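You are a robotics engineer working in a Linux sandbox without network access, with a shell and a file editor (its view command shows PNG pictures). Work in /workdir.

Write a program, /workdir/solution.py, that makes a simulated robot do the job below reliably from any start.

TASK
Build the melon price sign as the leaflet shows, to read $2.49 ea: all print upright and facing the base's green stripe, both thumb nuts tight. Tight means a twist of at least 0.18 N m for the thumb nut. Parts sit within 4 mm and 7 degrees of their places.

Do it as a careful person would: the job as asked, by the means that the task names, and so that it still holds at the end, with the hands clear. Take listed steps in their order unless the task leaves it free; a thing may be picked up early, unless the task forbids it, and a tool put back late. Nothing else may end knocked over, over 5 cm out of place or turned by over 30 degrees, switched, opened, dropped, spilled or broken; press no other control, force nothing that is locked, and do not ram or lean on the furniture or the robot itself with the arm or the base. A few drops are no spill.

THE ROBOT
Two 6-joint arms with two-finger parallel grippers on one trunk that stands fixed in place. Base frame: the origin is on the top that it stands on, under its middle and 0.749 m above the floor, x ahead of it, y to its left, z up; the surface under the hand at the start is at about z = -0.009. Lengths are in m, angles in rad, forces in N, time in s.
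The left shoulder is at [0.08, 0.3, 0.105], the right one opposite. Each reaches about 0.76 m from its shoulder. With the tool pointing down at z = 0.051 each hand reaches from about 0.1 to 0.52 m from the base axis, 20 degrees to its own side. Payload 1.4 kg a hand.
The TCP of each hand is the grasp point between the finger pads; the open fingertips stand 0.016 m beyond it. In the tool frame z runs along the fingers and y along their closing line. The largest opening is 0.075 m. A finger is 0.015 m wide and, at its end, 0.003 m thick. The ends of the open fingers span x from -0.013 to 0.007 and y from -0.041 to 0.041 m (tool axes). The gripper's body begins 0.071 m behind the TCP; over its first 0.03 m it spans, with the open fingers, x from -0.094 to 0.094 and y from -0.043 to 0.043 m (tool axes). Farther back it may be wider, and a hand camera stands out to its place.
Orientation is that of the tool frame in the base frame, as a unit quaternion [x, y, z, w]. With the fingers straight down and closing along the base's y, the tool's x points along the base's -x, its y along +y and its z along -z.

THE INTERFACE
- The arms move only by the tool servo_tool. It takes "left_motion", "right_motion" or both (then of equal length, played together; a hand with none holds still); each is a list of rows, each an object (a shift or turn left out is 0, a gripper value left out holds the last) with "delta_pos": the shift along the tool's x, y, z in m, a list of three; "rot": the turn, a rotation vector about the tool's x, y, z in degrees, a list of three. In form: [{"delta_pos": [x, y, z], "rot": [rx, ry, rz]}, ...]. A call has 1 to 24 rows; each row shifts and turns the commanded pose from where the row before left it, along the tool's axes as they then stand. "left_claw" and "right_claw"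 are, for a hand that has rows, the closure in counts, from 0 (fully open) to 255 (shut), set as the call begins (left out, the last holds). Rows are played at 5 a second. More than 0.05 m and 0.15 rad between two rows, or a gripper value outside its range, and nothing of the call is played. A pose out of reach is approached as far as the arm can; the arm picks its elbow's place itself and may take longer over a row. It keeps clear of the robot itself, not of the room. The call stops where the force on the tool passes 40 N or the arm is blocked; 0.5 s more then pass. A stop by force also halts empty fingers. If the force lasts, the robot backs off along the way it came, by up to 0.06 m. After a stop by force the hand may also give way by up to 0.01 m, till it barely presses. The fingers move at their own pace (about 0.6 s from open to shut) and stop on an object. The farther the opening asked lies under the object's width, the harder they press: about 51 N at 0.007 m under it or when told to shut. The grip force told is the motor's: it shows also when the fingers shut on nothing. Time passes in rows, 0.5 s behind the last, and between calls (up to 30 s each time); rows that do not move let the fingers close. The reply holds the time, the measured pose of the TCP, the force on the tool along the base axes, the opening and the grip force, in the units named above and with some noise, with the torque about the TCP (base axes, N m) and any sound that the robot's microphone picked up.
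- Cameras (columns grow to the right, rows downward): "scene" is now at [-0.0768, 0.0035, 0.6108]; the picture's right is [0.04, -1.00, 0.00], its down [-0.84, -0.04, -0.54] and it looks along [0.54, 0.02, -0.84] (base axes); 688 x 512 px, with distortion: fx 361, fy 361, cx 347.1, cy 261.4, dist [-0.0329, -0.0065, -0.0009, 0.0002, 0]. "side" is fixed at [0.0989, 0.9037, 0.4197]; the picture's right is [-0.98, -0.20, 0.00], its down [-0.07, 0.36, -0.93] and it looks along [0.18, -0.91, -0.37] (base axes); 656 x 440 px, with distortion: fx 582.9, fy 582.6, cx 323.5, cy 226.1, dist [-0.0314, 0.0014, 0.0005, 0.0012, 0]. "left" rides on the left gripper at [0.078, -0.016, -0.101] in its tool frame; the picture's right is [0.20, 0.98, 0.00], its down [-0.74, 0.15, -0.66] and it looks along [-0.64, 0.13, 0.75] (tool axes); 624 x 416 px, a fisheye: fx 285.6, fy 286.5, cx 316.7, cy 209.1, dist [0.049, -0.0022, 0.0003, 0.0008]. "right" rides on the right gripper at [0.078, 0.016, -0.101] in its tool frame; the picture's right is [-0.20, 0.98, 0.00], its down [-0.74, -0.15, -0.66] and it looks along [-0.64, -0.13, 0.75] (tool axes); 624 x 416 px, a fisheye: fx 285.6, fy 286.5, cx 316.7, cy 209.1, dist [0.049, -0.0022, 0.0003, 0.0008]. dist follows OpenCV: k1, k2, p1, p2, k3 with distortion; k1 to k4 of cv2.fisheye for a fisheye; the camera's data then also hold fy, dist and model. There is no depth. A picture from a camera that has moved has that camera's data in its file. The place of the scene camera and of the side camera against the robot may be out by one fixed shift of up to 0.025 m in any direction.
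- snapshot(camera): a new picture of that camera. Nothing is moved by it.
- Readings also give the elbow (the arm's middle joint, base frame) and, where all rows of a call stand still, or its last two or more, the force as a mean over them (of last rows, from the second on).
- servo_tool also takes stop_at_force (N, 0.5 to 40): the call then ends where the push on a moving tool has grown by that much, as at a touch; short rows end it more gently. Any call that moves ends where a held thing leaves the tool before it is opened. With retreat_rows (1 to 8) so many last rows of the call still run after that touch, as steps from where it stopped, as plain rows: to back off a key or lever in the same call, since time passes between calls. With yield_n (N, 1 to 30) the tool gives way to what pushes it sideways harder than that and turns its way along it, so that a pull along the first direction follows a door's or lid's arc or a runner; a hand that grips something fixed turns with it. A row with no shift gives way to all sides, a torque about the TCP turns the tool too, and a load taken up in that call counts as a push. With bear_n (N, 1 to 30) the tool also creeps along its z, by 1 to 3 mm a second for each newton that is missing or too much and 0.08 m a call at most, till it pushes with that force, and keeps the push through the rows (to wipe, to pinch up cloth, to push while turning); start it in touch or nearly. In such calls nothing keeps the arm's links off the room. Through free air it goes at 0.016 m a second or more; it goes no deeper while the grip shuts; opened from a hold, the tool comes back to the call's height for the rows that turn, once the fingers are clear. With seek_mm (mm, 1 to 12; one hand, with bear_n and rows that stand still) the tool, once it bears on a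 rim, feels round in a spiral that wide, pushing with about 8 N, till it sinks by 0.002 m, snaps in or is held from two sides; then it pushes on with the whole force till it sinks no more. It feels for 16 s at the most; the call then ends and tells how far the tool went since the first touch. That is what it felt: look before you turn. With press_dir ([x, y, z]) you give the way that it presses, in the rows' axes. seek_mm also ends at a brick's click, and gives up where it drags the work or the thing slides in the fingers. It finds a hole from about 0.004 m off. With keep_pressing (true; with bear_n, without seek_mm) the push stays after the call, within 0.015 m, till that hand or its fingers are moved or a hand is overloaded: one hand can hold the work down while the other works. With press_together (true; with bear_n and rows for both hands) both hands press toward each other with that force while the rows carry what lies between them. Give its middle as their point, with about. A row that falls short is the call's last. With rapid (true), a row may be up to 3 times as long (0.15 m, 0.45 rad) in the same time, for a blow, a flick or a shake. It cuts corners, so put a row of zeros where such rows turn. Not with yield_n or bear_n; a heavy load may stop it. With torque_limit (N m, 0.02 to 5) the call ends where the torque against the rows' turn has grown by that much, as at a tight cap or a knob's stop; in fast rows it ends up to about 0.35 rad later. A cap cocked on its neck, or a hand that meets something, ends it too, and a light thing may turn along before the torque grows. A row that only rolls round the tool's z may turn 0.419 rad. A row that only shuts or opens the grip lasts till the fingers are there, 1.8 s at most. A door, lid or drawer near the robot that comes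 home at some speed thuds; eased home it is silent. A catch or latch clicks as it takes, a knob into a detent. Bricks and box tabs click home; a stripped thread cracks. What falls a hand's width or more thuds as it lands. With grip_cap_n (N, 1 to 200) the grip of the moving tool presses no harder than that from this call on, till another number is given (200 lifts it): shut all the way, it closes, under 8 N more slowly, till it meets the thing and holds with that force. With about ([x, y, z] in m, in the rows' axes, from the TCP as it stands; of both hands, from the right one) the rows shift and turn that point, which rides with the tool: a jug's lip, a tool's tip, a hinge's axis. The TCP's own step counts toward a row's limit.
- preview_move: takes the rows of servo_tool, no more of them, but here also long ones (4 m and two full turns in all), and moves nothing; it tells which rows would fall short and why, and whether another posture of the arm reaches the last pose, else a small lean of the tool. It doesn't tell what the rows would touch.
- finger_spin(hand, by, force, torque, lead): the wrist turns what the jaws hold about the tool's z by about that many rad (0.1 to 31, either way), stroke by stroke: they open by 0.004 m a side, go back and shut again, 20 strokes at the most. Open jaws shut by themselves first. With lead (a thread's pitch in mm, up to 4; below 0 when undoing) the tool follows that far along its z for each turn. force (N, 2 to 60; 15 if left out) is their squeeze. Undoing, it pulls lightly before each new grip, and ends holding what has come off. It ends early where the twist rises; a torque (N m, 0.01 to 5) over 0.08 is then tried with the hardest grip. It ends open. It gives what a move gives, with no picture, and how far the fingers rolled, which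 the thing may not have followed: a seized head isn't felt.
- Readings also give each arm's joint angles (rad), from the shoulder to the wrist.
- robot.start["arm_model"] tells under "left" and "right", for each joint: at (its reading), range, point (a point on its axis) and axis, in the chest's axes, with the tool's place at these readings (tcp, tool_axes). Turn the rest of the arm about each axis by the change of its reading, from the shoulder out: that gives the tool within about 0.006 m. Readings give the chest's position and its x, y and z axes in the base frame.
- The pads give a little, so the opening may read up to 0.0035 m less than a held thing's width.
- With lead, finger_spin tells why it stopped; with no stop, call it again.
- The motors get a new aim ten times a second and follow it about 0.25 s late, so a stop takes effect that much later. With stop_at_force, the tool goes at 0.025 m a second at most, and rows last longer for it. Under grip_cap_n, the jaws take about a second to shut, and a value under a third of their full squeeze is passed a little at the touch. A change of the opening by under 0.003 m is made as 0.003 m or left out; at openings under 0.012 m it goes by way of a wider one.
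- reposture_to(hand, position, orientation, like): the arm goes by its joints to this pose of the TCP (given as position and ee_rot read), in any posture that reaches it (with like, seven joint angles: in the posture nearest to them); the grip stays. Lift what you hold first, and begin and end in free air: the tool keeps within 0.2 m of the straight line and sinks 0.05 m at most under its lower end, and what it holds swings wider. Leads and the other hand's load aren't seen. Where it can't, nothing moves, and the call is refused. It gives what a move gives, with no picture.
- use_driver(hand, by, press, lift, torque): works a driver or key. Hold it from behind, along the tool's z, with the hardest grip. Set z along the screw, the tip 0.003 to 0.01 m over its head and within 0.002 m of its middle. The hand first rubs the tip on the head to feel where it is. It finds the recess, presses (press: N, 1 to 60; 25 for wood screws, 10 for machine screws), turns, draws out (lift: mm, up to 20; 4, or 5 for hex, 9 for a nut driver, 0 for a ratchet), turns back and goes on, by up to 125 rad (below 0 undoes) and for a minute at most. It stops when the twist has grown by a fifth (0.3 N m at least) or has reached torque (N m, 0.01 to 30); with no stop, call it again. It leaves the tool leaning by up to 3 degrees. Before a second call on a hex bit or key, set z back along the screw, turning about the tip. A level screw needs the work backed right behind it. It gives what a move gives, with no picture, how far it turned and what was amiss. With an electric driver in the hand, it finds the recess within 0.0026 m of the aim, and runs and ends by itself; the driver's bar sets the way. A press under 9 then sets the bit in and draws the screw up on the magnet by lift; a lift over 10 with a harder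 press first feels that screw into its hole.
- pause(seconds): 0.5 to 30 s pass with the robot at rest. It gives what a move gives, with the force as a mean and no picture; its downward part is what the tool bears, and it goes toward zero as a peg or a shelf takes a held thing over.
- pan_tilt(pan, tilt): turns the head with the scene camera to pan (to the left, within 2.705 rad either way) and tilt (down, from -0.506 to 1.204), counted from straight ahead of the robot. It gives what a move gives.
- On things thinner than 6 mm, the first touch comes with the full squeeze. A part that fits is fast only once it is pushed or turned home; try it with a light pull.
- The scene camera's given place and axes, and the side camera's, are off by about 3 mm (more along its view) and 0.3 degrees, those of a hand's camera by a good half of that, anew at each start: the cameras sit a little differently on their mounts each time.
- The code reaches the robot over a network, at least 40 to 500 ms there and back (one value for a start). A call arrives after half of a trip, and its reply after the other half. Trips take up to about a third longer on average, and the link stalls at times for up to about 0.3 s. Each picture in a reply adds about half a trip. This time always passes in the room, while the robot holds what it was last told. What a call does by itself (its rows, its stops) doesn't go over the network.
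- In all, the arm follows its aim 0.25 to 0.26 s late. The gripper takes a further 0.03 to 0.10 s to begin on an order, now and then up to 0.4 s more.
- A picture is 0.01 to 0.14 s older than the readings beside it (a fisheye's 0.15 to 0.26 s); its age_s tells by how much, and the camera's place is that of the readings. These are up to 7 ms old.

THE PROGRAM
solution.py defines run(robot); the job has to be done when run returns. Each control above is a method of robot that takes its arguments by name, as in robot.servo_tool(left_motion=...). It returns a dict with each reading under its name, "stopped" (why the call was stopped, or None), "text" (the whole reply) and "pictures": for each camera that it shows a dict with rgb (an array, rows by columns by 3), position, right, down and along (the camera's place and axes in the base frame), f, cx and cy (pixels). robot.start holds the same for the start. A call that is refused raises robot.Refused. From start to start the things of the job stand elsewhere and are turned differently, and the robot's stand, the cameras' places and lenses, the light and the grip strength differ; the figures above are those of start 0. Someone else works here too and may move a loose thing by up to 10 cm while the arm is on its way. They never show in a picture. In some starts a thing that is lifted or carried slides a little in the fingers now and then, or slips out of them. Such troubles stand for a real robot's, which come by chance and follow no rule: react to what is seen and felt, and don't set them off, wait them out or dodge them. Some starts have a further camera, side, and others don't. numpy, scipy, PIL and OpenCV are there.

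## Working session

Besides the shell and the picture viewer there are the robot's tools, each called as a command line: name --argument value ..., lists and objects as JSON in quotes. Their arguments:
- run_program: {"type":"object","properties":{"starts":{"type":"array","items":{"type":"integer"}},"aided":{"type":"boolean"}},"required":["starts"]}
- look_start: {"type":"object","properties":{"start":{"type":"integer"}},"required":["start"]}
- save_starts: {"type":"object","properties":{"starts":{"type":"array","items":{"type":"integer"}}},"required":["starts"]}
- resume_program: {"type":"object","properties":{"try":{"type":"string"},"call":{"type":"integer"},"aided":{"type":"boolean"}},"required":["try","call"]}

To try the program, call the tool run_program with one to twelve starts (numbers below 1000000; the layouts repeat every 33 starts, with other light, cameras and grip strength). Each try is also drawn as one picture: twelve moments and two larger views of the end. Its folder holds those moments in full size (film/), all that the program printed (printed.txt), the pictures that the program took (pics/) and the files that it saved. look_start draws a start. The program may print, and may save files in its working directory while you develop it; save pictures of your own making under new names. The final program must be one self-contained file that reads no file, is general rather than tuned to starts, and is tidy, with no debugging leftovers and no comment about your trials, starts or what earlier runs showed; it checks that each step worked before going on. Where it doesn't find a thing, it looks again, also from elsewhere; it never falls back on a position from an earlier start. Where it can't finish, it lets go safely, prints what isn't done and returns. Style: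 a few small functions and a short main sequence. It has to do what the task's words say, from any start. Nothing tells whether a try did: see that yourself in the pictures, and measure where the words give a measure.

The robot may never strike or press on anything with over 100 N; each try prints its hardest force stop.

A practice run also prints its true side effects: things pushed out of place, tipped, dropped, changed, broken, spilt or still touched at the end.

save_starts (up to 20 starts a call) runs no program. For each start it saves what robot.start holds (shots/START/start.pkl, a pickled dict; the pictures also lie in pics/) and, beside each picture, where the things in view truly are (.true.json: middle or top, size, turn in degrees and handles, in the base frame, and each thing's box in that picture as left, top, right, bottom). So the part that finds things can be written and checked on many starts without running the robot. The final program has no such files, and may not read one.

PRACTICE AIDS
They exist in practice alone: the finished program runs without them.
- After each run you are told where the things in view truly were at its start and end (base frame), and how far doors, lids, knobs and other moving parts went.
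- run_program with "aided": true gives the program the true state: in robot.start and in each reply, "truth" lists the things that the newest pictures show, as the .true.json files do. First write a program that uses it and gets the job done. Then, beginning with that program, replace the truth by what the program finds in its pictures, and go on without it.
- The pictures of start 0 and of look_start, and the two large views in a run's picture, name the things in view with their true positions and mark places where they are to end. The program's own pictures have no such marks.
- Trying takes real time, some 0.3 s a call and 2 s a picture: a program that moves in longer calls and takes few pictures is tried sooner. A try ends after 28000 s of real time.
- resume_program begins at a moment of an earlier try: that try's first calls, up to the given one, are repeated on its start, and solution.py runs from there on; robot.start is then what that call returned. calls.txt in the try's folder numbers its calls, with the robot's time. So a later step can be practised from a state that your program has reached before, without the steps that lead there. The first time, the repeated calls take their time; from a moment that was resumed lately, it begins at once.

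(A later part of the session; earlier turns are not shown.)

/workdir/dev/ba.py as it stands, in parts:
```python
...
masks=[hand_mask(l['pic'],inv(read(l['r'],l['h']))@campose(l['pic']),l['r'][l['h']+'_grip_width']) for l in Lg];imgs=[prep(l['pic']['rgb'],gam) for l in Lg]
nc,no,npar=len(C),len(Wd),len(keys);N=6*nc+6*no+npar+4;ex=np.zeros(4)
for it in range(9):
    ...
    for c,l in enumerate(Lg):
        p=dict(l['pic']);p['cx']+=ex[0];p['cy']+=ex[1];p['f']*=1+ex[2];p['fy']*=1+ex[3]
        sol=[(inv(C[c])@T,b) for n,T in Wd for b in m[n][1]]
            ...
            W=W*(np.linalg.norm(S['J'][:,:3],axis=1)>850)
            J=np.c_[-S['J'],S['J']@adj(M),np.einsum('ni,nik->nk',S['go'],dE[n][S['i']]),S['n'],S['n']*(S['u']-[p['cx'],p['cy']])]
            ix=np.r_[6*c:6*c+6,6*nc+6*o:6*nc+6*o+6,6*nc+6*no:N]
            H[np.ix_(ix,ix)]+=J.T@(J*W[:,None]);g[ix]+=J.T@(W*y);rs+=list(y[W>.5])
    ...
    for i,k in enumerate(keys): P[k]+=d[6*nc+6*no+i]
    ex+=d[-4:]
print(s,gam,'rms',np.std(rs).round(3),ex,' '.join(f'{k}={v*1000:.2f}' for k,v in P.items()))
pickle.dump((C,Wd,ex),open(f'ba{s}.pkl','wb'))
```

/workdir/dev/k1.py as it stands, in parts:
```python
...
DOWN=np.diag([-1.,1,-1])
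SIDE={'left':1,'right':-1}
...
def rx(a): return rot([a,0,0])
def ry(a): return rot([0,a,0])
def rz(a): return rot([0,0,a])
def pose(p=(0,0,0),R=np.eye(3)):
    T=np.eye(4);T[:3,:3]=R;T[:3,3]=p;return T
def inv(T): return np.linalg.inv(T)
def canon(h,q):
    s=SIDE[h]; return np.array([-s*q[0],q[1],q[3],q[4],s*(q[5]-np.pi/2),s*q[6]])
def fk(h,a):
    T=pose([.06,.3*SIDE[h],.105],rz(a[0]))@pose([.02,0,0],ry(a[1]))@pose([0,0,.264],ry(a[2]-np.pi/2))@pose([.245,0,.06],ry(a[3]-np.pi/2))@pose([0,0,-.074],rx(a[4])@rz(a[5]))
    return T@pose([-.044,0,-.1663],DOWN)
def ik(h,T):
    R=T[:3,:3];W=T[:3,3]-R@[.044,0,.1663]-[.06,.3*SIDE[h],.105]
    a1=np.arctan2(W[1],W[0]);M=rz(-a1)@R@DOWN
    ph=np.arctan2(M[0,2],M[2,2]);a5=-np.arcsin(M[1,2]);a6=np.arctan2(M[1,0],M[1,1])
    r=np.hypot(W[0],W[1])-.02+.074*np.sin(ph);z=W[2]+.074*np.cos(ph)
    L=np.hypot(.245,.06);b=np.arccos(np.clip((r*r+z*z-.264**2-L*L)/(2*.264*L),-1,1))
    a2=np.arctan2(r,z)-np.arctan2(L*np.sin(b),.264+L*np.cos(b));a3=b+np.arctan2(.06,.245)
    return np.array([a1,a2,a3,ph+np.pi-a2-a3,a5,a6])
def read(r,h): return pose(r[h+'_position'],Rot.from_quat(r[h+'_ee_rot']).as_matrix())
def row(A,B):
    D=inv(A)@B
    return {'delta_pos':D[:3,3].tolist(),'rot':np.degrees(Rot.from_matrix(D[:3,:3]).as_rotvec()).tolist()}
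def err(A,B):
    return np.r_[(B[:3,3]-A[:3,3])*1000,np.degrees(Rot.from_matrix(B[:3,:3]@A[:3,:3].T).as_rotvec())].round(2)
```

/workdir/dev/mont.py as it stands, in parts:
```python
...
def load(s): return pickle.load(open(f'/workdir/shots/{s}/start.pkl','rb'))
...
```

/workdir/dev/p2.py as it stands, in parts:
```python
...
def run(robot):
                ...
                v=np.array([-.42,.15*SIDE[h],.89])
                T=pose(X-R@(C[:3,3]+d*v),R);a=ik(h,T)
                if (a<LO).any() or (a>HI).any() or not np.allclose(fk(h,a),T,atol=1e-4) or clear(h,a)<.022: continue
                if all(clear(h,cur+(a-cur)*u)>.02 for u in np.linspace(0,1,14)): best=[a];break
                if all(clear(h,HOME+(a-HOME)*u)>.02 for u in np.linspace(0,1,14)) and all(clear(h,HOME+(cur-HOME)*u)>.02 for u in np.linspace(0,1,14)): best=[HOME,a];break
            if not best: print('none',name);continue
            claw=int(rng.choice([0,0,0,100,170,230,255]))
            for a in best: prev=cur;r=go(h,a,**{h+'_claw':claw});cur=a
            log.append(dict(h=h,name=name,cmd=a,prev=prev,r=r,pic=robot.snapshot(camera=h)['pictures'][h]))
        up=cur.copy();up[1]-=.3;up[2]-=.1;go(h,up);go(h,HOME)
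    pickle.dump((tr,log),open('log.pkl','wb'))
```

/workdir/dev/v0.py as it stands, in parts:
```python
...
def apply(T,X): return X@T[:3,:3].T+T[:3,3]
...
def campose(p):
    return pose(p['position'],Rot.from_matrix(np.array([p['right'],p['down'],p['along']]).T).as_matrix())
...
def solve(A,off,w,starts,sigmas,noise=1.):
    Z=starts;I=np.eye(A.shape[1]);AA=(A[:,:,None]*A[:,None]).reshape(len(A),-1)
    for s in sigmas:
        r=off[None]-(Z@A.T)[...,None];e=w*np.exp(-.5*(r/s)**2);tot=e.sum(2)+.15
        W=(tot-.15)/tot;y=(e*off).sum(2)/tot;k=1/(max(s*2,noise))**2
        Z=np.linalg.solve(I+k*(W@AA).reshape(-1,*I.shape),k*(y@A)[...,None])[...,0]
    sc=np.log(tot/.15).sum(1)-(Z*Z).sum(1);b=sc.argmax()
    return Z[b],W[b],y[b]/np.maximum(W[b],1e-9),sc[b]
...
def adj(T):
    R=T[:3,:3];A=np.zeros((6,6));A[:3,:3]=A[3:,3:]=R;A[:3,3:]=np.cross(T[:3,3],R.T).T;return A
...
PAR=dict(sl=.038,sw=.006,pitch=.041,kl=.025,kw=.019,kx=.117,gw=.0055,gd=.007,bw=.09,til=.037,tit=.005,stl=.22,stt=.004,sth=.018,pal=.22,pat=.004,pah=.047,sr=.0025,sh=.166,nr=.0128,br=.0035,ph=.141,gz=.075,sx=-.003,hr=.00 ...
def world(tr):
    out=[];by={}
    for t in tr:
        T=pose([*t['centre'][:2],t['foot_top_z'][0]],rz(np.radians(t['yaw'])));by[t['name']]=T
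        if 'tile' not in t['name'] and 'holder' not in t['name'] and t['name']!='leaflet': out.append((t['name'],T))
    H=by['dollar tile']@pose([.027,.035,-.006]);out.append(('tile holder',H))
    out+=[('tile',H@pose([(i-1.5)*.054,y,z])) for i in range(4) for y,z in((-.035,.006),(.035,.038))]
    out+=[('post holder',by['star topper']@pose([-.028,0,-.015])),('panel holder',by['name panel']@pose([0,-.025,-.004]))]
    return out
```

```bash
cd /workdir/dev; python3 - <<'E'
from mont import *
print(set((c,p['f'],p['fy'],p['cx'],p['cy'],tuple(p['dist'])) for s in range(40) for c,p in load(s)['pictures'].items() if c in('left','right')))
s=open('ba.py').read()
s=s.replace("npar+4;ex=np.zeros(4)","npar+10;EX=np.zeros(10)")
s=s.replace("p=dict(l['pic']);","p=dict(l['pic']);hh=int(l['h']=='right');ex=EX[5*hh:][:5];p['dist']=p['dist']+[ex[4],0,0,0];")
s=s.replace("S['n']*(S['u']-[p['cx'],p['cy']])]","S['n']*(S['u']-[p['cx'],p['cy']]),(S['n']*(S['u']-[p['cx'],p['cy']])).sum(1)*((S['u']-[p['cx'],p['cy']])**2).sum(1)/295**2]")
s=s.replace("6*nc+6*no:N]","6*nc+6*no:N-10,N-10+5*hh:N-5+5*hh]").replace("N-4]","N-10]").replace("ex+=d[-4:]","EX+=d[-10:]").replace(".round(3),ex,",".round(3),EX,").replace("(C,Wd,ex)","(C,Wd,EX)")
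open('ba.py','w').write(s)
s=open('v0.py').read()
s=s.replace("def world(tr)","PAR.update(kx=.116,ph=.143,gz=.0765,sx=-.0026,hr=.0042,hx=.1193,tl=.025,nz=.0053,t1=.0175,td=.041)\ndef world(tr)")
open('v0.py','w').write(s)
E
(python3 ba.py 8 2.2; python3 ba.py 8 1.3;python3 ba.py 8 1.6; python3 ba.py 6 1.6) & (python3 ba.py 20 2.2;python3 ba.py 20 1.6; python3 ba.py 31 1.6); wait
```

```text
{('left', 285.6, 286.5, 316.7, 209.1, (np.float64(0.049), np.float64(-0.0022), np.float64(0.0003), np.float64(0.0008))), ('right', 285.6, 286.5, 316.7, 209.1, (np.float64(0.049), np.float64(-0.0022), np.float64(0.0003), np.float64(0.0008)))}
20 2.2 rms 0.381 [ 0.7414  0.9451 -0.0021 -0.0079  0.002   0.9825  0.1253  0.0008 -0.0009 -0.0015] sl=38.57 sw=6.75 pitch=40.99 kl=25.26 kw=19.55 kx=116.00 gw=5.38 gd=7.25 bw=89.37 til=36.83 tit=4.86 stl=220.99 stt=4.09 sth=17.08 pal=221.58 pat=4.21 pah=47.14 sr=2.47 sh=166.50 nr=12.63 br=3.71 ph=142.93 gz=76.76 sx=-2.41 hr=4.48 hx=119.04 tl=25.27 tw=5.21 tx=45.00 nz=5.26 t1=17.76 td=40.77
8 2.2 rms 0.37 [-0.679   1.1658  0.0013 -0.0026 -0.0002  0.3734  0.761  -0.0005 -0.003   0.0005] sl=38.56 sw=6.83 pitch=41.01 kl=25.18 kw=19.73 kx=116.04 gw=6.09 gd=7.18 bw=89.60 til=36.98 tit=4.90 stl=221.42 stt=4.17 sth=16.92 pal=221.64 pat=4.40 pah=46.53 sr=2.62 sh=165.69 nr=12.72 br=3.68 ph=142.98 gz=76.26 sx=-2.61 hr=4.43 hx=119.27 tl=25.30 tw=5.13 tx=45.13 nz=5.37 t1=17.69 td=40.83
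20 1.6 rms 0.39 [ 0.9736  1.3345 -0.0024 -0.0081  0.002   1.0029  0.3435 -0.0005 -0.0025 -0.0009] sl=38.35 sw=6.47 pitch=41.00 kl=25.01 kw=19.29 kx=116.03 gw=5.11 gd=7.12 bw=89.33 til=36.88 tit=4.89 stl=220.99 stt=4.18 sth=16.82 pal=221.38 pat=4.25 pah=46.39 sr=2.47 sh=166.51 nr=12.74 br=3.52 ph=142.92 gz=76.82 sx=-2.47 hr=4.33 hx=119.21 tl=25.11 tw=4.95 tx=45.05 nz=5.28 t1=17.36 td=40.92
8 1.3 rms 0.398 [-0.4437  1.5325  0.0006 -0.0035 -0.0004  0.8225  0.9076 -0.0006 -0.0029  0.0005] sl=38.20 sw=6.41 pitch=41.02 kl=24.84 kw=19.39 kx=116.07 gw=5.45 gd=7.02 bw=89.52 til=36.98 tit=5.03 stl=221.06 stt=4.36 sth=16.59 pal=221.46 pat=4.39 pah=46.10 sr=2.56 sh=165.76 nr=12.72 br=3.48 ph=142.92 gz=76.35 sx=-2.63 hr=4.29 hx=119.39 tl=24.92 tw=4.76 tx=45.18 nz=5.27 t1=17.41 td=41.00
31 1.6 rms 0.359 [ 0.0201  0.9286  0.0011 -0.0021  0.0002 -0.0048  0.7075  0.0002 -0.0024 -0.0005] sl=38.30 sw=6.40 pitch=41.02 kl=25.03 kw=19.26 kx=116.08 gw=4.93 gd=8.72 bw=89.49 til=36.97 tit=4.96 stl=220.84 stt=4.21 sth=17.08 pal=221.76 pat=4.37 pah=46.16 sr=2.50 sh=166.00 nr=12.07 br=3.80 ph=143.48 gz=76.45 sx=-2.60 hr=4.17 hx=119.26 tl=25.26 tw=5.08 tx=45.04 nz=4.09 t1=17.40 td=41.02
8 1.6 rms 0.386 [-0.5537  1.4061  0.0009 -0.003  -0.0003  0.5339  0.8208 -0.0007 -0.0033  0.0004] sl=38.35 sw=6.58 pitch=41.02 kl=24.98 kw=19.52 kx=116.06 gw=5.70 gd=7.06 bw=89.58 til=36.98 tit=4.99 stl=221.21 stt=4.29 sth=16.73 pal=221.49 pat=4.39 pah=46.28 sr=2.60 sh=165.77 nr=12.73 br=3.55 ph=142.98 gz=76.22 sx=-2.65 hr=4.35 hx=119.34 tl=25.10 tw=4.91 tx=45.15 nz=5.26 t1=17.50 td=40.95
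6 1.6 rms 0.366 [ 0.0247  0.8343  0.0012 -0.0008  0.0002 -0.8615  1.1149  0.0015 -0.0007 -0.0004] sl=38.54 sw=6.64 pitch=41.03 kl=25.10 kw=19.44 kx=116.11 gw=5.30 gd=6.94 bw=89.53 til=36.80 tit=4.98 stl=220.93 stt=4.07 sth=16.36 pal=221.20 pat=4.39 pah=45.50 sr=2.48 sh=166.04 nr=12.82 br=3.44 ph=143.22 gz=76.90 sx=-2.47 hr=4.34 hx=119.30 tl=25.30 tw=5.17 tx=45.16 nz=5.47 t1=17.11 td=40.77
```

```bash
cd /workdir/dev; (python3 ba.py 8 2.2; python3 ba.py 6 2.2) >/dev/null & (python3 ba.py 20 2.2; python3 ba.py 31 2.2) > /dev/null; wait
cat > ke.py <<'E'
from v0 import *
import matplotlib; matplotlib.use('Agg'); import matplotlib.pyplot as plt
E
python3 ke.py 2>&1 | tail -1
cat > ke.py <<'E'
from v0 import *
np.set_printoptions(precision=2)
s=8
tr,Lg=pickle.load(open(f'/workdir/runs/005_start{s}/log.pkl','rb'));C,Wd,EX=pickle.load(open(f'ba{s}.pkl','rb'))
for l,c in list(zip(Lg,C))[24:56]:
    h=l['h'];Tr=read(l['r'],h);mount=inv(Tr)@campose(l['pic'])
    a=canon(h,l['r'][h+'_joint angles']);at=ik(h,c@inv(mount))
    print(np.degrees(a).round().astype(int),np.degrees(at-a),np.sign(l['cmd']-l['prev']).astype(int),np.degrees(a-l['cmd']).round(1))
for h in SIDE:
    M=np.mean([inv(fk(h,canon(h,l['r'][h+'_joint angles'])))@campose(l['pic']) for l in Lg if l['h']==h],0);print(M.round(5).tolist())
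    print(np.std([err(fk(h,canon(h,l['r'][h+'_joint angles']))@M,campose(l['pic'])) for l in Lg if l['h']==h],0))
E
python3 ke.py
```

```text
ModuleNotFoundError: No module named 'matplotlib'
[ 38   8 100  82 -10 -72] [-1.77 -1.28  1.79 -1.91  1.13 -3.  ] [ 1  1  1 -1 -1 -1] [-0.1 -0.8 -0.4  0.5  0.6  0.3]
[ 30  22  95  81  -2 -59] [-1.3  -0.96  1.67 -2.08  0.94 -3.38] [-1  1 -1 -1  1  1] [ 0.2 -0.7  0.8  0.3 -0.4 -0.4]
[ 39 -38 131  64  -5 -67] [-2.07 -1.66  0.73 -0.16  1.57 -2.7 ] [ 1 -1  1 -1 -1 -1] [-0.2  0.4 -0.6  0.6  0.3  0.3]
[ 35  15  94  81   1 -66] [-1.21 -1.11  1.85 -2.05  0.8  -3.43] [-1  1 -1  1  1  1] [ 0.1 -0.6  1.3 -1.  -0.5 -0. ]
[  57    3  113   71  -26 -100] [-1.06 -1.6   1.97 -1.43  0.76 -3.74] [ 1 -1  1 -1 -1 -1] [-0.4  0.3 -0.1  0.1  0.7  0.7]
[  5  -6 124  64  21 -91] [-2.45 -1.29  1.77 -1.12  1.37 -2.  ] [-1 -1  1 -1  1  1] [-0.3  0.3 -0.3  0.5 -0.5 -0. ]
[  8 -20 131  57  16 -55] [-2.83 -0.61  1.11 -1.06  1.92 -2.11] [ 1 -1  1 -1 -1  1] [-0.4  0.3 -0.7  0.9  0.3 -0.1]
[ 23   6 110  77  19  85] [-0.4  -1.04  1.08 -1.32  1.04 -4.63] [ 1  1  1 -1  1  1] [-0.6 -0.4 -0.5  0.7 -0.6 -0.1]
[ 60   5 108  72 -19 -50] [-1.04 -0.81  1.35 -1.31  1.06 -3.77] [ 1 -1 -1 -1 -1 -1] [-0.3  0.3  0.4  0.3  0.7  0.8]
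[ 75   7 113  82 -33 -58] [-0.9  -0.42  1.15 -1.42  0.86 -4.37] [ 1  1  1 -1 -1 -1] [-0.2 -0.  -0.6 -0.2  0.4  0.4]
[ 48  14  94  80  -6 -33] [-1.02 -0.85  1.44 -1.85  0.99 -4.08] [ 1  1  1 -1 -1 -1] [-0.3 -1.2  0.6  0.2  0.5  0.6]
[ 12  19 103  80  21 -95] [-1.65 -1.36  1.88 -1.82  0.9  -2.95] [-1  1  1 -1  1 -1] [-0.1 -0.2 -0.4  0.3 -0.6  0.5]
[ 19 -22 119  72   8 -39] [-2.32 -1.04  0.86 -0.81  1.75 -2.71] [ 1 -1  1 -1 -1  1] [-0.5  0.3 -0.3  0.4  0.5  0.1]
[  35  -14  118   72  -11 -102] [-2.11 -1.82  1.76 -1.13  1.35 -2.77] [ 1  1 -1  1 -1 -1] [-0.6 -0.6  1.1 -0.   0.6  0.7]
[ 18 -27 136  50  21 -78] [-2.5  -0.64  0.95 -0.45  1.99 -1.99] [-1 -1  1 -1  1  1] [ 0.5  0.2 -0.4  0.4 -0.8 -0.8]
[ 34 -28 137  51 -10 -43] [-2.12 -1.28  0.97 -0.99  1.82 -2.71] [ 1 -1  1  1 -1  1] [ 0.2  0.7 -0.4 -0.2  0.4 -0.8]
[ 44   0 102  78  -7 -94] [-1.53 -1.6   1.93 -1.36  0.8  -3.44] [ 1  1 -1  1  1 -1] [-0.3 -0.4  0.9 -0.6 -0.4  0.8]
[  19    5  101   78   21 -115] [-1.64 -1.29  1.82 -1.09  1.18 -2.78] [-1  1 -1 -1  1 -1] [ 0.1 -0.6  0.7  0.1 -0.8  0.6]
[ 57  17  98  83 -13  18] [-0.66  0.04  1.04 -1.69  1.41 -4.51] [ 1  1 -1  1 -1  1] [-0.3 -0.4  0.7 -0.4  0.6 -0.4]
[ 17  16 103  84  17  80] [-0.26 -0.82  0.89 -1.3   1.14 -4.33] [-1 -1  1  1  1  1] [ 0.3  0.6  0.1 -0.8 -0.7 -0.6]
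[ 41   4 101  77   0 -39] [-1.2  -0.76  1.3  -1.39  0.96 -3.81] [ 1 -1 -1 -1 -1 -1] [-0.3  0.5  0.3  0.1  0.7  0.5]
[-18  14 120  75  43 -50] [-2.1   0.05  1.16 -1.4   1.25 -1.92] [-1  1  1 -1  1 -1] [ 0.1  0.1 -0.5  0.  -0.7  0.4]
[-60  15  96  69  -1 -63] [-1.65  0.7  -0.54 -0.9   2.17 -2.67] [-1  1  1 -1 -1 -1] [-0.2 -0.4 -0.1  0.1  0.2  0.6]
[-51   9 104  61   3 -35] [-2.53  1.26 -0.93 -0.49  2.77 -2.45] [ 1 -1  1 -1  1  1] [-0.4  0.7  0.   0.2 -0.6 -0.3]
[-43   7 105  66 -13 -92] [-2.81 -0.16  0.33 -1.51  2.7  -2.05] [ 1 -1  1  1 -1 -1] [-0.3  0.6 -0.1 -0.4  0.3  0.4]
[-60 -16 135  35  14 -53] [-2.66  1.62 -0.64 -0.72  3.37 -2.51] [-1 -1  1 -1  1  1] [ 0.1  0.4 -0.5  0.5 -0.8 -0.3]
[-51   3 115  56   0   9] [-1.74  1.14 -0.82 -0.68  2.56 -3.05] [-1  1  1 -1  1  1] [-0.1 -0.5 -0.4  0.3  0.2 -0.2]
[-86 -21 147  42  31 -80] [-2.14  2.33 -0.63 -0.64  2.13 -2.52] [-1 -1  1 -1  1 -1] [ 0.1 -0.3 -0.3  0.7 -0.7  0.4]
[-74 -19 140  42  14 -74] [-3.33  1.55  0.02 -1.42  3.39 -2.03] [ 1  1 -1  1 -1  1] [-0.2 -0.5  1.  -0.7  0.2 -0.6]
[-36  -9 126  52  -5  38] [-1.45  0.62 -0.31 -0.95  2.56 -3.42] [-1  1  1 -1 -1  1] [-0.1 -0.6 -0.3  0.4  0.4 -0.3]
[ -1  10 109  49 -10 -61] [-1.89 -0.69  0.65 -1.22  2.36 -2.58] [-1  1  1 -1 -1 -1] [ 0.1 -0.6  0.1  0.2  0.3  0.4]
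[ -4  21  94  66 -10 -83] [-1.73 -0.87  1.05 -1.4   1.71 -2.7 ] [-1  1 -1  1  1 -1] [ 0.4 -1.1  1.6 -0.8 -0.6  0.1]
[[0.20343, -0.73792, -0.64349, 0.07806], [0.97909, 0.15328, 0.13375, -0.01754], [-6e-05, -0.65725, 0.75368, -0.10089], [0.0, 0.0, 0.0, 1.0]]
[0.17 0.19 0.25 0.06 0.04 0.05]
[[-0.20277, -0.73824, -0.64334, 0.07871], [0.97923, -0.15301, -0.13306, 0.01653], [-0.00021, -0.65696, 0.75393, -0.10108], [0.0, 0.0, 0.0, 1.0]]
[0.16 0.16 0.19 0.04 0.06 0.05]
```

```bash
cd /workdir/dev; cat > ke.py <<'E'
from v0 import *
np.set_printoptions(precision=2)
def chain(h,a):
    T=[pose([.06,.3*SIDE[h],.064],rz(a[0]))]
    for D in(pose([.02,0,.041],ry(a[1])),pose([0,0,.264],ry(a[2]-np.pi/2)),pose([.245,0,.06],ry(a[3]-np.pi/2)),pose([0,0,-.074],rx(a[4])),pose([0,0,-.035],rz(a[5])),pose([-.044,0,-.1313],DOWN)): T.append(T[-1]@D)
    return T
AX=[5,4,4,4,3,5]
MASS=[(0,[0,0,0]),(1.24,[0,0,.13]),(.85,[.12,0,.055]),(.46,[.05,0,-.055]),(.35,[0,0,0]),(.5,[-.005,0,-.04])]
def feats(l):
    h=l['h'];a=canon(h,l['r'][h+'_joint angles']);T=chain(h,a);Ti=inv(T[-1])
    A=[adj(Ti@t) for t in T];J=np.stack([A[i][:,AX[i]] for i in range(6)],1)
    tau=np.array([sum(np.cross(apply(T[k],np.array(MASS[k][1],float))-T[j][:3,3],[0,0,-9.8*MASS[k][0]])@T[j][:3,AX[j]-3] for k in range(j,6)) for j in range(6)])
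    B=adj(Ti@pose([.06,.3*SIDE[h],0]))
    F=dict(off=J*.03,cam=np.diag([.002]*3+[.004]*3),base=B*([.005]*3+[.02]*3),rots=np.hstack([x[:,3:] for x in A[:6]])*.02,trans=np.hstack([x[:,:3] for x in A[:6]])*.002,
      tool=np.diag([.004]*3+[.03]*3),sag=J*tau*.005,back=J*np.sign(l['cmd']-l['prev'])*.005,gback=J*np.tanh(tau/.03)*.005,lin=J*(a-[0,0,1.9,1.2,0,0])*.02,trk=J*(l['cmd']-a)*.5,
      sin=np.hstack([J*np.sin(a),J*np.cos(a)])*.01,sin2=np.hstack([J*np.sin(2*a),J*np.cos(2*a)])*.005,wrot=np.r_[np.zeros((3,3)),Ti[:3,:3]]*.03)
    return F,T[-1],a,tau,J
data=[]
for s in(6,8,20,31):
    tr,Lg=pickle.load(open(f'/workdir/runs/005_start{s}/log.pkl','rb'));C,Wd,EX=pickle.load(open(f'ba{s}.pkl','rb'))
    for h in SIDE:
        D=[]
        for l,c in zip(Lg,C):
            if l['h']!=h: continue
            F,T,a,tau,J=feats(l);M=np.mean([inv(fk(h,canon(h,l['r'][h+'_joint angles'])))@campose(l['pic']) for l in Lg if l['h']==h],0)
            E=inv(campose(l['pic'])@inv(M))@c@inv(M);D.append((F,np.r_[E[:3,3],Rot.from_matrix(E[:3,:3]).as_rotvec()],a,tau,J,l))
        data.append(D)
w=1/np.array([.0005]*3+[.002]*3)
def test(names,show=False):
    out=[]
    for D in data:
        X=np.array([np.hstack([d[0][n] for n in names])*w[:,None] for d in D]);Y=np.array([d[1]*w for d in D])
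        H=np.einsum('nik,nil->kl',X,X)+np.eye(X.shape[2]);g=np.einsum('nik,ni->k',X,Y)
        out+=[(y-x@np.linalg.solve(H-x.T@x,g-x.T@y))/w for x,y in zip(X,Y)]
        if show:
            th=np.linalg.solve(H,g);k=0;o=''
            for n in names:
                m=D[0][0][n].shape[1]
                if n in show:o+=f' {n} {th[k:k+m]}'
                k+=m
            print(o)
    out=np.array(out)*([1000]*3+[57.3]*3);print(names,'rms',np.sqrt((out**2).mean(0)),'mad',np.median(abs(out),0)*1.48)
    return out
if __name__=='__main__':
  b=['off','cam'];test(b)
  for n in list(data[0][0][0])[2:]: test(b+[n])
  b=['off','cam','base','rots'];test(b)
  for n in list(data[0][0][0])[4:]: test(b+[n])
  test(list(data[0][0][0]))
E
python3 ke.py
```

```text
['off', 'cam'] rms [1.88 2.03 1.79 0.41 0.49 0.23] mad [1.86 1.71 1.57 0.42 0.48 0.26]
['off', 'cam', 'base'] rms [0.77 0.81 0.79 0.24 0.24 0.19] mad [0.83 0.83 0.74 0.26 0.23 0.23]
['off', 'cam', 'rots'] rms [1.89 1.91 1.46 0.35 0.42 0.23] mad [1.61 1.59 1.25 0.31 0.36 0.24]
['off', 'cam', 'trans'] rms [1.81 1.75 1.25 0.36 0.44 0.23] mad [1.51 1.52 1.12 0.36 0.4  0.24]
['off', 'cam', 'tool'] rms [1.89 2.03 1.78 0.41 0.49 0.23] mad [1.85 1.7  1.58 0.42 0.48 0.26]
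['off', 'cam', 'sag'] rms [1.71 1.95 1.54 0.37 0.49 0.23] mad [1.59 1.65 1.32 0.35 0.46 0.25]
['off', 'cam', 'back'] rms [1.89 1.98 1.76 0.42 0.49 0.2 ] mad [1.96 1.77 1.55 0.44 0.52 0.16]
['off', 'cam', 'gback'] rms [1.87 1.98 1.77 0.39 0.49 0.23] mad [1.87 1.91 1.57 0.36 0.48 0.26]
['off', 'cam', 'lin'] rms [1.61 1.79 1.49 0.41 0.47 0.28] mad [1.45 1.53 1.28 0.37 0.43 0.32]
['off', 'cam', 'trk'] rms [1.87 2.07 1.81 0.41 0.48 0.21] mad [1.96 1.84 1.57 0.39 0.49 0.19]
['off', 'cam', 'sin'] rms [1.53 1.71 1.43 0.4  0.47 0.3 ] mad [1.44 1.62 1.31 0.37 0.43 0.32]
['off', 'cam', 'sin2'] rms [1.56 1.73 1.45 0.4  0.47 0.3 ] mad [1.46 1.66 1.4  0.39 0.46 0.33]
['off', 'cam', 'wrot'] rms [1.83 2.02 1.67 0.25 0.24 0.19] mad [1.8  1.75 1.41 0.27 0.25 0.23]
['off', 'cam', 'base', 'rots'] rms [0.78 0.86 0.73 0.24 0.24 0.18] mad [0.87 0.69 0.64 0.24 0.23 0.2 ]
['off', 'cam', 'base', 'rots', 'trans'] rms [0.75 0.79 0.72 0.24 0.24 0.18] mad [0.77 0.73 0.63 0.24 0.23 0.2 ]
['off', 'cam', 'base', 'rots', 'tool'] rms [0.78 0.86 0.74 0.24 0.24 0.18] mad [0.87 0.7  0.64 0.24 0.23 0.2 ]
['off', 'cam', 'base', 'rots', 'sag'] rms [0.71 0.77 0.67 0.18 0.19 0.17] mad [0.7  0.66 0.57 0.16 0.17 0.21]
['off', 'cam', 'base', 'rots', 'back'] rms [0.61 0.63 0.69 0.22 0.22 0.13] mad [0.63 0.6  0.58 0.23 0.22 0.11]
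['off', 'cam', 'base', 'rots', 'gback'] rms [0.82 0.86 0.71 0.19 0.2  0.18] mad [0.87 0.78 0.6  0.15 0.17 0.19]
['off', 'cam', 'base', 'rots', 'lin'] rms [0.75 0.79 0.68 0.18 0.19 0.17] mad [0.79 0.7  0.57 0.16 0.17 0.19]
['off', 'cam', 'base', 'rots', 'trk'] rms [0.67 0.77 0.72 0.21 0.22 0.14] mad [0.64 0.73 0.59 0.22 0.21 0.14]
['off', 'cam', 'base', 'rots', 'sin'] rms [0.75 0.78 0.68 0.19 0.19 0.18] mad [0.79 0.7  0.55 0.17 0.16 0.18]
['off', 'cam', 'base', 'rots', 'sin2'] rms [0.75 0.79 0.68 0.19 0.2  0.18] mad [0.81 0.74 0.57 0.17 0.17 0.18]
['off', 'cam', 'base', 'rots', 'wrot'] rms [0.78 0.88 0.73 0.24 0.24 0.18] mad [0.86 0.68 0.59 0.24 0.24 0.21]
['off', 'cam', 'base', 'rots', 'trans', 'tool', 'sag', 'back', 'gback', 'lin', 'trk', 'sin', 'sin2', 'wrot'] rms [0.54 0.57 0.7  0.17 0.18 0.11] mad [0.46 0.53 0.54 0.14 0.15 0.09]
```

```bash
cd /workdir/dev; cat > ke2.py <<'E'
from ke import *
b=['off','cam','base','back']
test(b)
for n in(['sag'],['gback'],['sag','gback']): test(b+n)
test(b+['sag','gback'],['off','base'])
test(b+['sag','gback'],['back','sag','gback'])
# backlash side: gravity where it beats friction, else last direction
for th in(.02,.05,.1):
  for D in data:
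    for F,y,a,tau,J,l in D:
        F['play']=J*np.clip(tau/th*2-np.sign(l['cmd']-l['prev']),-1,1)*.005
        F['play2']=J*np.clip(tau/th*2-np.sign(l['cmd']-a),-1,1)*.005
  test(['off','cam','base','play','sag']);test(['off','cam','base','play2','sag'])
test(['off','cam','base','play','sag'],['play','sag','cam'])
print(np.array([d[3] for d in data[3]])[::5])
E
python3 ke2.py
```

```text
['off', 'cam', 'base', 'back'] rms [0.58 0.6  0.71 0.22 0.21 0.13] mad [0.53 0.58 0.59 0.23 0.21 0.12]
['off', 'cam', 'base', 'back', 'sag'] rms [0.54 0.53 0.62 0.16 0.18 0.1 ] mad [0.5  0.52 0.5  0.14 0.16 0.09]
['off', 'cam', 'base', 'back', 'gback'] rms [0.56 0.61 0.67 0.18 0.18 0.12] mad [0.52 0.6  0.56 0.14 0.16 0.11]
['off', 'cam', 'base', 'back', 'sag', 'gback'] rms [0.53 0.54 0.62 0.15 0.17 0.1 ] mad [0.48 0.52 0.5  0.13 0.16 0.08]
 off [-0.05  0.38 -0.26  0.79  0.18  0.14] base [ 1.79  0.06 -0.34 -0.16 -1.16 -0.04]
 off [-0.01  0.44 -0.26 -0.01  0.23 -1.44] base [ 0.2  -0.64 -0.16 -0.   -1.02 -0.01]
 off [ 0.01 -0.05  0.17  1.11 -0.   -0.58] base [ 2.22  0.06 -0.25  0.23 -0.67  0.01]
 off [-0.24  0.21  0.56 -0.69  0.9  -2.34] base [-0.11 -0.86 -0.1   0.04 -0.82 -0.16]
 off [ 0.2   0.09 -0.25 -0.02 -1.18  1.16] base [ 0.51  0.78  0.21  0.19 -0.4   0.13]
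 off [ 0.13  0.27 -0.42 -0.48 -0.63 -0.73] base [-0.64 -0.17  0.01  0.02 -0.43  0.09]
 off [ 0.03  0.14 -0.18 -1.89  0.31  0.06] base [-2.72 -0.23  0.02 -0.28 -0.92  0.02]
 off [-0.01  0.11 -0.   -1.11 -0.05 -0.16] base [-0.96 -0.13 -0.04  0.06 -0.58 -0.01]
['off', 'cam', 'base', 'back', 'sag', 'gback'] rms [0.53 0.54 0.62 0.15 0.17 0.1 ] mad [0.48 0.52 0.5  0.13 0.16 0.08]
 back [-0.61 -0.09  0.09  0.18 -0.2  -0.12] sag [ 0.    0.18  0.44  1.16  0.97 -0.02] gback [ 0.    0.06 -0.04  0.68  0.45 -0.59]
 back [-0.51 -0.08  0.1  -0.07 -0.23 -0.13] sag [0.   0.18 0.05 2.58 1.19 0.01] gback [ 0.    0.07 -0.04  0.13  0.45  0.33]
 back [-0.61 -0.08  0.07 -0.06 -0.29 -0.1 ] sag [ 0.    0.2   0.23  0.96  0.65 -0.  ] gback [ 0.   -0.01  0.03  0.19  0.37 -0.19]
 back [-0.58 -0.11 -0.13 -0.16 -0.18 -0.11] sag [ 0.    0.07 -0.4   2.03  0.71 -0.01] gback [ 0.    0.04  0.09  0.37  0.23 -0.26]
 back [-0.49  0.03  0.1   0.1  -0.12 -0.2 ] sag [ 0.    0.24  0.28  0.95  0.39 -0.01] gback [ 0.    0.01 -0.04  1.85  0.38 -0.37]
 back [-0.57 -0.03 -0.1  -0.28 -0.2  -0.04] sag [ 0.    0.11  0.32  1.65  1.4  -0.02] gback [ 0.    0.04 -0.07  0.18  0.49 -0.68]
 back [-0.59 -0.13  0.08 -0.   -0.1  -0.07] sag [0.   0.3  0.23 1.25 0.29 0.  ] gback [ 0.    0.02 -0.03 -0.31  0.9   0.04]
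 back [-0.48 -0.11  0.   -0.01 -0.22 -0.02] sag [0.   0.14 0.1  2.03 0.59 0.  ] gback [ 0.    0.02 -0.    1.14  0.38  0.2 ]
['off', 'cam', 'base', 'back', 'sag', 'gback'] rms [0.53 0.54 0.62 0.15 0.17 0.1 ] mad [0.48 0.52 0.5  0.13 0.16 0.08]
['off', 'cam', 'base', 'play', 'sag'] rms [0.53 0.54 0.62 0.16 0.18 0.1 ] mad [0.47 0.51 0.47 0.15 0.15 0.09]
['off', 'cam', 'base', 'play2', 'sag'] rms [0.64 0.62 0.64 0.16 0.18 0.14] mad [0.52 0.61 0.53 0.14 0.15 0.13]
['off', 'cam', 'base', 'play', 'sag'] rms [0.53 0.53 0.62 0.16 0.18 0.1 ] mad [0.49 0.5  0.48 0.14 0.15 0.09]
['off', 'cam', 'base', 'play2', 'sag'] rms [0.64 0.62 0.64 0.16 0.18 0.14] mad [0.54 0.59 0.52 0.14 0.16 0.12]
['off', 'cam', 'base', 'play', 'sag'] rms [0.52 0.53 0.61 0.16 0.18 0.1 ] mad [0.48 0.53 0.48 0.14 0.16 0.09]
['off', 'cam', 'base', 'play2', 'sag'] rms [0.64 0.61 0.64 0.16 0.18 0.14] mad [0.52 0.59 0.53 0.14 0.16 0.12]
 cam [-0.28  1.32 -0.57 -0.35  0.34 -0.14] play [ 0.57  0.06 -0.05  0.46  0.54  0.05] sag [ 0.    0.14  0.42  1.19  1.28 -0.13]
 cam [-0.43 -0.71 -1.11  0.3  -1.43  0.25] play [ 0.52  0.08 -0.04  0.22  0.62  0.15] sag [0.   0.12 0.12 2.52 1.1  0.09]
 cam [-0.66  1.15 -0.54 -0.46  0.01 -0.02] play [ 0.58 -0.01  0.01  0.18  0.55  0.11] sag [ 0.    0.19  0.43  1.06  0.78 -0.04]
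 cam [-1.82  0.03  0.22 -0.99  0.25  0.31] play [0.57 0.04 0.08 0.4  0.27 0.12] sag [ 0.    0.07 -0.31  1.95  1.39 -0.09]
 cam [-2.02  1.07  0.45 -0.57 -0.29 -0.25] play [ 0.52  0.02 -0.04  0.76  0.35  0.16] sag [ 0.    0.23  0.26  0.79  0.95 -0.12]
 cam [-0.49  0.59 -0.97 -0.58 -0.54  0.05] play [ 0.55  0.05 -0.04  0.3   0.49  0.04] sag [ 0.    0.1   0.11  1.93  1.81 -0.17]
 cam [-0.73 -0.22 -1.27  0.29 -0.94  0.01] play [ 0.57  0.03 -0.02 -0.32  0.83  0.09] sag [0.   0.22 0.22 1.38 0.73 0.  ]
 cam [-0.99  0.46 -0.74 -0.5  -0.66 -0.02] play [ 0.48  0.02 -0.02  0.28  0.47  0.04] sag [0.   0.12 0.22 2.14 1.24 0.05]
['off', 'cam', 'base', 'play', 'sag'] rms [0.52 0.53 0.61 0.16 0.18 0.1 ] mad [0.48 0.53 0.48 0.14 0.16 0.09]
[[ 0.    5.29  4.34  0.01  0.04 -0.01]
 [ 0.    3.68  4.41  0.17 -0.16 -0.  ]
 [ 0.    6.1   4.34  0.02  0.03 -0.  ]
 [ 0.    1.59  4.94  0.62  0.04  0.  ]
 [ 0.    5.03  4.48  0.16 -0.02 -0.  ]
 [ 0.    2.96  4.96  0.73 -0.09  0.01]
 [ 0.    5.91  4.71  0.47  0.04  0.  ]
 [ 0.    6.03  3.72 -0.34 -0.08 -0.  ]]
```

```bash
cd /workdir; cat > dev/p3.py <<'E'
def run(robot):
    rng=np.random.default_rng(1)
    cmd={h:read(robot.start,h) for h in SIDE};log=[]
    def go(h,a,still=0,n=1,tag='',**kw):
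        a0=ik(h,cmd[h])
        while True:
            Ts=[cmd[h]]+[fk(h,a0+(a-a0)*(i+1)/n) for i in range(n)]
            rows=[row(A,B) for A,B in zip(Ts,Ts[1:])]
            if max(np.linalg.norm(r['delta_pos']) for r in rows)<.04 and max(np.linalg.norm(r['rot']) for r in rows)<8: break
            n+=1
        rows+=[{'delta_pos':[0,0,0]}]*still
        for i in range(0,len(rows),24):
            r=robot.servo_tool(**{h+'_motion':rows[i:i+24]},**kw)
            if r['stopped']: print(r['stopped'])
        cmd[h]=Ts[-1];r.pop('truth',0);log.append((h,tag,a.copy(),r))
        return r
    HOME=np.array([0,-.3,1.3,1.45,0,0])
    for h in SIDE: go(h,np.array([ik(h,cmd[h])[0],.1,1.2,1.45,0,0]));go(h,HOME)
    h='right'
    for a in([.3,.15,1.6,1.25,.1,.5],[-.3,.55,1.0,1.35,-.2,-1.2]):
        a=np.array(a);go(h,a,tag='big');go(h,a,still=4,tag='wait')
        for d,n in((.2,12),(-.2,20),(.5,8),(-1,4)):
            for i in range(n):
                a=a+np.radians(d)*np.array([1,-1,1,1,1,1]);go(h,a,tag='s')
            go(h,a,still=4,tag='wait')
    for c in(50,100,150,200,220,240,255,230,200,100): go(h,a,still=4,tag=f'c{c}',right_claw=c)
    pickle.dump(log,open('log.pkl','wb'))
E
cat dev/k1.py dev/p3.py > solution.py
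```

```text
(no output)
```

run_program --starts '[8]' --aided true

```text
start 8: the program ran to its end; ended at 142 s after 114 calls; force stops 0; side effects: none; picture: runs/006_start8/film.png
truly, at the start (base frame, m): sign base middle [0.257, -0.149, 0.005], turned -87.0 degrees; nine tile middle [0.222, 0.219, 0.033], turned -91.0 degrees; dollar tile middle [0.221, 0.165, 0.033], turned -91.0 degrees; two tile middle [0.219, 0.057, 0.033], turned -91.0 degrees; each tile middle [0.291, 0.164, 0.065], turned -91.0 degrees; four tile middle [0.29, 0.11, 0.065], turned -91.0 degrees; grooved post middle [0.384, 0.15, 0.081], turned -89.0 degrees; grooved post middle [0.385, 0.09, 0.081], turned -89.0 degrees; origin strip middle [0.23, -0.484, 0.01], turned -127.0 degrees; name panel middle [0.27, -0.514, 0.02], turned -127.0 degrees; cross bar middle [0.406, -0.38, -0.001], turned -87.0 degrees; melon topper middle [0.388, -0.062, 0.03], turned -89.0 degrees; star topper middle [0.386, 0.02, 0.041], turned -89.0 degrees; thumb nut middle [0.375, -0.147, 0.0], turned 75.0 degrees; thumb nut middle [0.118, -0.124, 0.0], turned -83.0 degrees; five tile middle [0.292, 0.218, 0.065], turned -91.0 degrees
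truly, at the end (base frame, m): sign base middle [0.257, -0.149, 0.005], turned -87.0 degrees; nine tile middle [0.222, 0.219, 0.033], turned -91.0 degrees; dollar tile middle [0.221, 0.165, 0.033], turned -91.0 degrees; two tile middle [0.219, 0.057, 0.033], turned -91.0 degrees; each tile middle [0.291, 0.164, 0.065], turned -91.0 degrees; four tile middle [0.29, 0.11, 0.065], turned -91.0 degrees; grooved post middle [0.384, 0.15, 0.081], turned -89.0 degrees; grooved post middle [0.385, 0.09, 0.081], turned -89.0 degrees; origin strip middle [0.23, -0.484, 0.01], turned -127.0 degrees; name panel middle [0.27, -0.514, 0.02], turned -127.0 degrees; cross bar middle [0.406, -0.38, -0.001], turned -87.0 degrees; melon topper middle [0.388, -0.062, 0.03], turned -89.0 degrees; star topper middle [0.386, 0.02, 0.041], turned -89.0 degrees; thumb nut middle [0.375, -0.147, 0.0], turned 75.0 degrees; thumb nut middle [0.118, -0.124, 0.0], turned -83.0 degrees; five tile middle [0.292, 0.218, 0.065], turned -91.0 degrees
```

```bash
cd /workdir/dev; cat > fr.py <<'E'
from v0 import *
np.set_printoptions(precision=2,formatter={'float':lambda x:'%5.2f'%x})
L=pickle.load(open(sorted(glob.glob('/workdir/runs/*_start8/log.pkl'))[-1],'rb'))[4:]
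pq=None;out=[]
for h,tag,a,r in L:
    q=canon(h,r[h+'_joint angles'])
    if tag[0]=='c': print(tag,r[h+'_grip_width'],r[h+'_finger_force'],end='; ')
    else: out.append('%4s %s'%(tag,' '.join('%4d'%x for x in np.degrees(a-q)*100)))
print()
n=len(out)//2
for a,b in zip(out[:n],out[n:]): print(a,'|',b)
E
python3 fr.py
```

```text
c50 0.0599 0.1; c100 0.0461 0.1; c150 0.031 0.0; c200 0.016 0.0; c220 0.0101 0.0; c240 0.004 0.1; c255 0.0 39.0; c230 0.0079 0.1; c200 0.016 0.1; c100 0.0461 0.0; 
 big   17   17   68  -45   35   63 |  big  -28   80  -51   17  -16  -63
wait   17   11   74  -45   41   57 | wait  -28   80  -51   17  -16  -63
   s   31   -2   25  -20   55   42 |    s   -8   60  -31   37   -7  -37
   s   17  -28   40    0   64   45 |    s    0   40  -11   34   12   -5
   s   37  -42   19   19   32   42 |    s    8   20    8   37   26   14
   s   28  -62   39   34   41   45 |    s   22    0   16   16   35   22
   s   19  -59   19   54   61   42 |    s    8  -19   -3   36   43   25
   s   39  -68   39   51   35   45 |    s   22  -39   16   34   52   22
   s   31  -48   19   42   43   36 |    s   19  -59   36   13   72   36
   s   28  -62   39   33   52   45 |    s   22  -79   51   22   52   33
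   s   48  -71   48   31   15    2 |    s   19  -99   71  -14   66   36
   s   56  -91   68    0   35   16 |    s   33 -119   79    5   46   45
   s   48  -82   48   19   55   36 |    s   19  -76   19   -3   66   42
   s   28  -68   28   33   63   22 |    s   22  -96   50  -17   52   45
wait   28  -68   28   33   63   22 | wait   10  -96   50  -35   46   33
   s   19  -48    8   13   43    2 |    s   -9  -71    8  -14   43   13
   s   10  -28  -11   -6   23   -6 |    s  -17  -56   22  -34   12   -6
   s   -9   -8  -20  -26   15  -14 |    s  -20  -31    2  -54   -7  -26
   s  -23    0  -34  -46   -4  -34 |    s  -40  -11  -17  -34   -4  -23
   s  -43   20  -14  -66   -7  -14 |    s   -8    8  -37  -37  -24  -26
   s  -40   28  -23  -80   -4   -6 |    s  -28   23  -57  -17  -27   -6
   s  -31   31  -20  -89  -19   -3 |    s  -26   43  -20  -26  -36  -14
   s  -23   40  -40  -17  -39  -23 |    s  -17   51  -40  -46  -67  -23
   s  -20   60  -60  -37  -59  -54 |    s  -31   60  -60  -14  -47  -25
   s  -11   51  -51  -45  -79  -57 |    s  -11   68  -68  -17  -67  -45
   s  -20   48  -43  -48  -36  -54 |    s    2   60  -43  -37  -76  -65
   s  -22   40  -40  -57  -56  -57 |    s  -17   51  -40  -45  -27  -63
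   s   -8   37  -60  -48  -76  -65 |    s  -20   20   20  -54  -24  -42
   s  -22   17  -22  -57  -38  -57 |    s  -28   51    0  -45  -33  -45
   s   -2   31  -42  -37  -58  -42 |    s  -31   60  -19  -54  -47  -42
   s  -11   28  -39  -28  -27  -34 |    s  -16   39  -11   -5  -38  -34
   s   -8   48  -59   -8  -35  -36 |    s  -19   42  -19  -25  -18  -42
   s  -11   11  -22  -39  -44  -56 |    s  -28   62  -39  -16  -38  -56
   s   -2   19  -31  -25  -58  -65 |    s  -31   71  -59    3  -47  -48
   s    6   28  -45  -39  -78  -85 |    s  -16   62  -51  -16  -38  -56
wait    6   28  -45  -39  -78  -85 | wait  -16   62  -51  -16  -38  -56
   s   38  -10    4    4  -34  -35 |    s   -1   12   21  -35    5   -6
   s   20  -60   48   31   21   25 |    s    8  -37   60   14   32   31
   s   30  -81   35   53   54   24 |    s   12  -87   98  -15   71   64
   s   28  -91   45   34   41   45 |    s   22 -125  131  -23   52   74
   s   38  -61    9   72   33   44 |    s   32 -107   67    4   22   32
   s   19  -48  -20   71   60   42 |    s    2 -111   48   13   72   65
   s   41  -58  -10  104   53   52 |    s   29  -58  -27   52   76   52
   s   28  -91   28   73   52   56 |    s   22  -50  -29   85   52   22
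wait   28  -91   28   62   52   56 | wait   22  -50  -29   85   52   22
   s   -3   -2  -60  -20  -24  -54 |    s  -20   43  -89   -3  -13  -54
   s  -23   28  -11  -57  -39  -57 |    s  -11   91  -91  -34  -44  -45
   s   -8   31   -2  -77  -58  -42 |    s  -31   82  -88  -37  -35  -37
   s  -39   28  -22  -79  -38  -22 |    s  -16   91  -68  -16  -55  -45
wait  -39   28  -22  -79  -38  -22 | wait  -11   91  -68  -16  -55  -56
```

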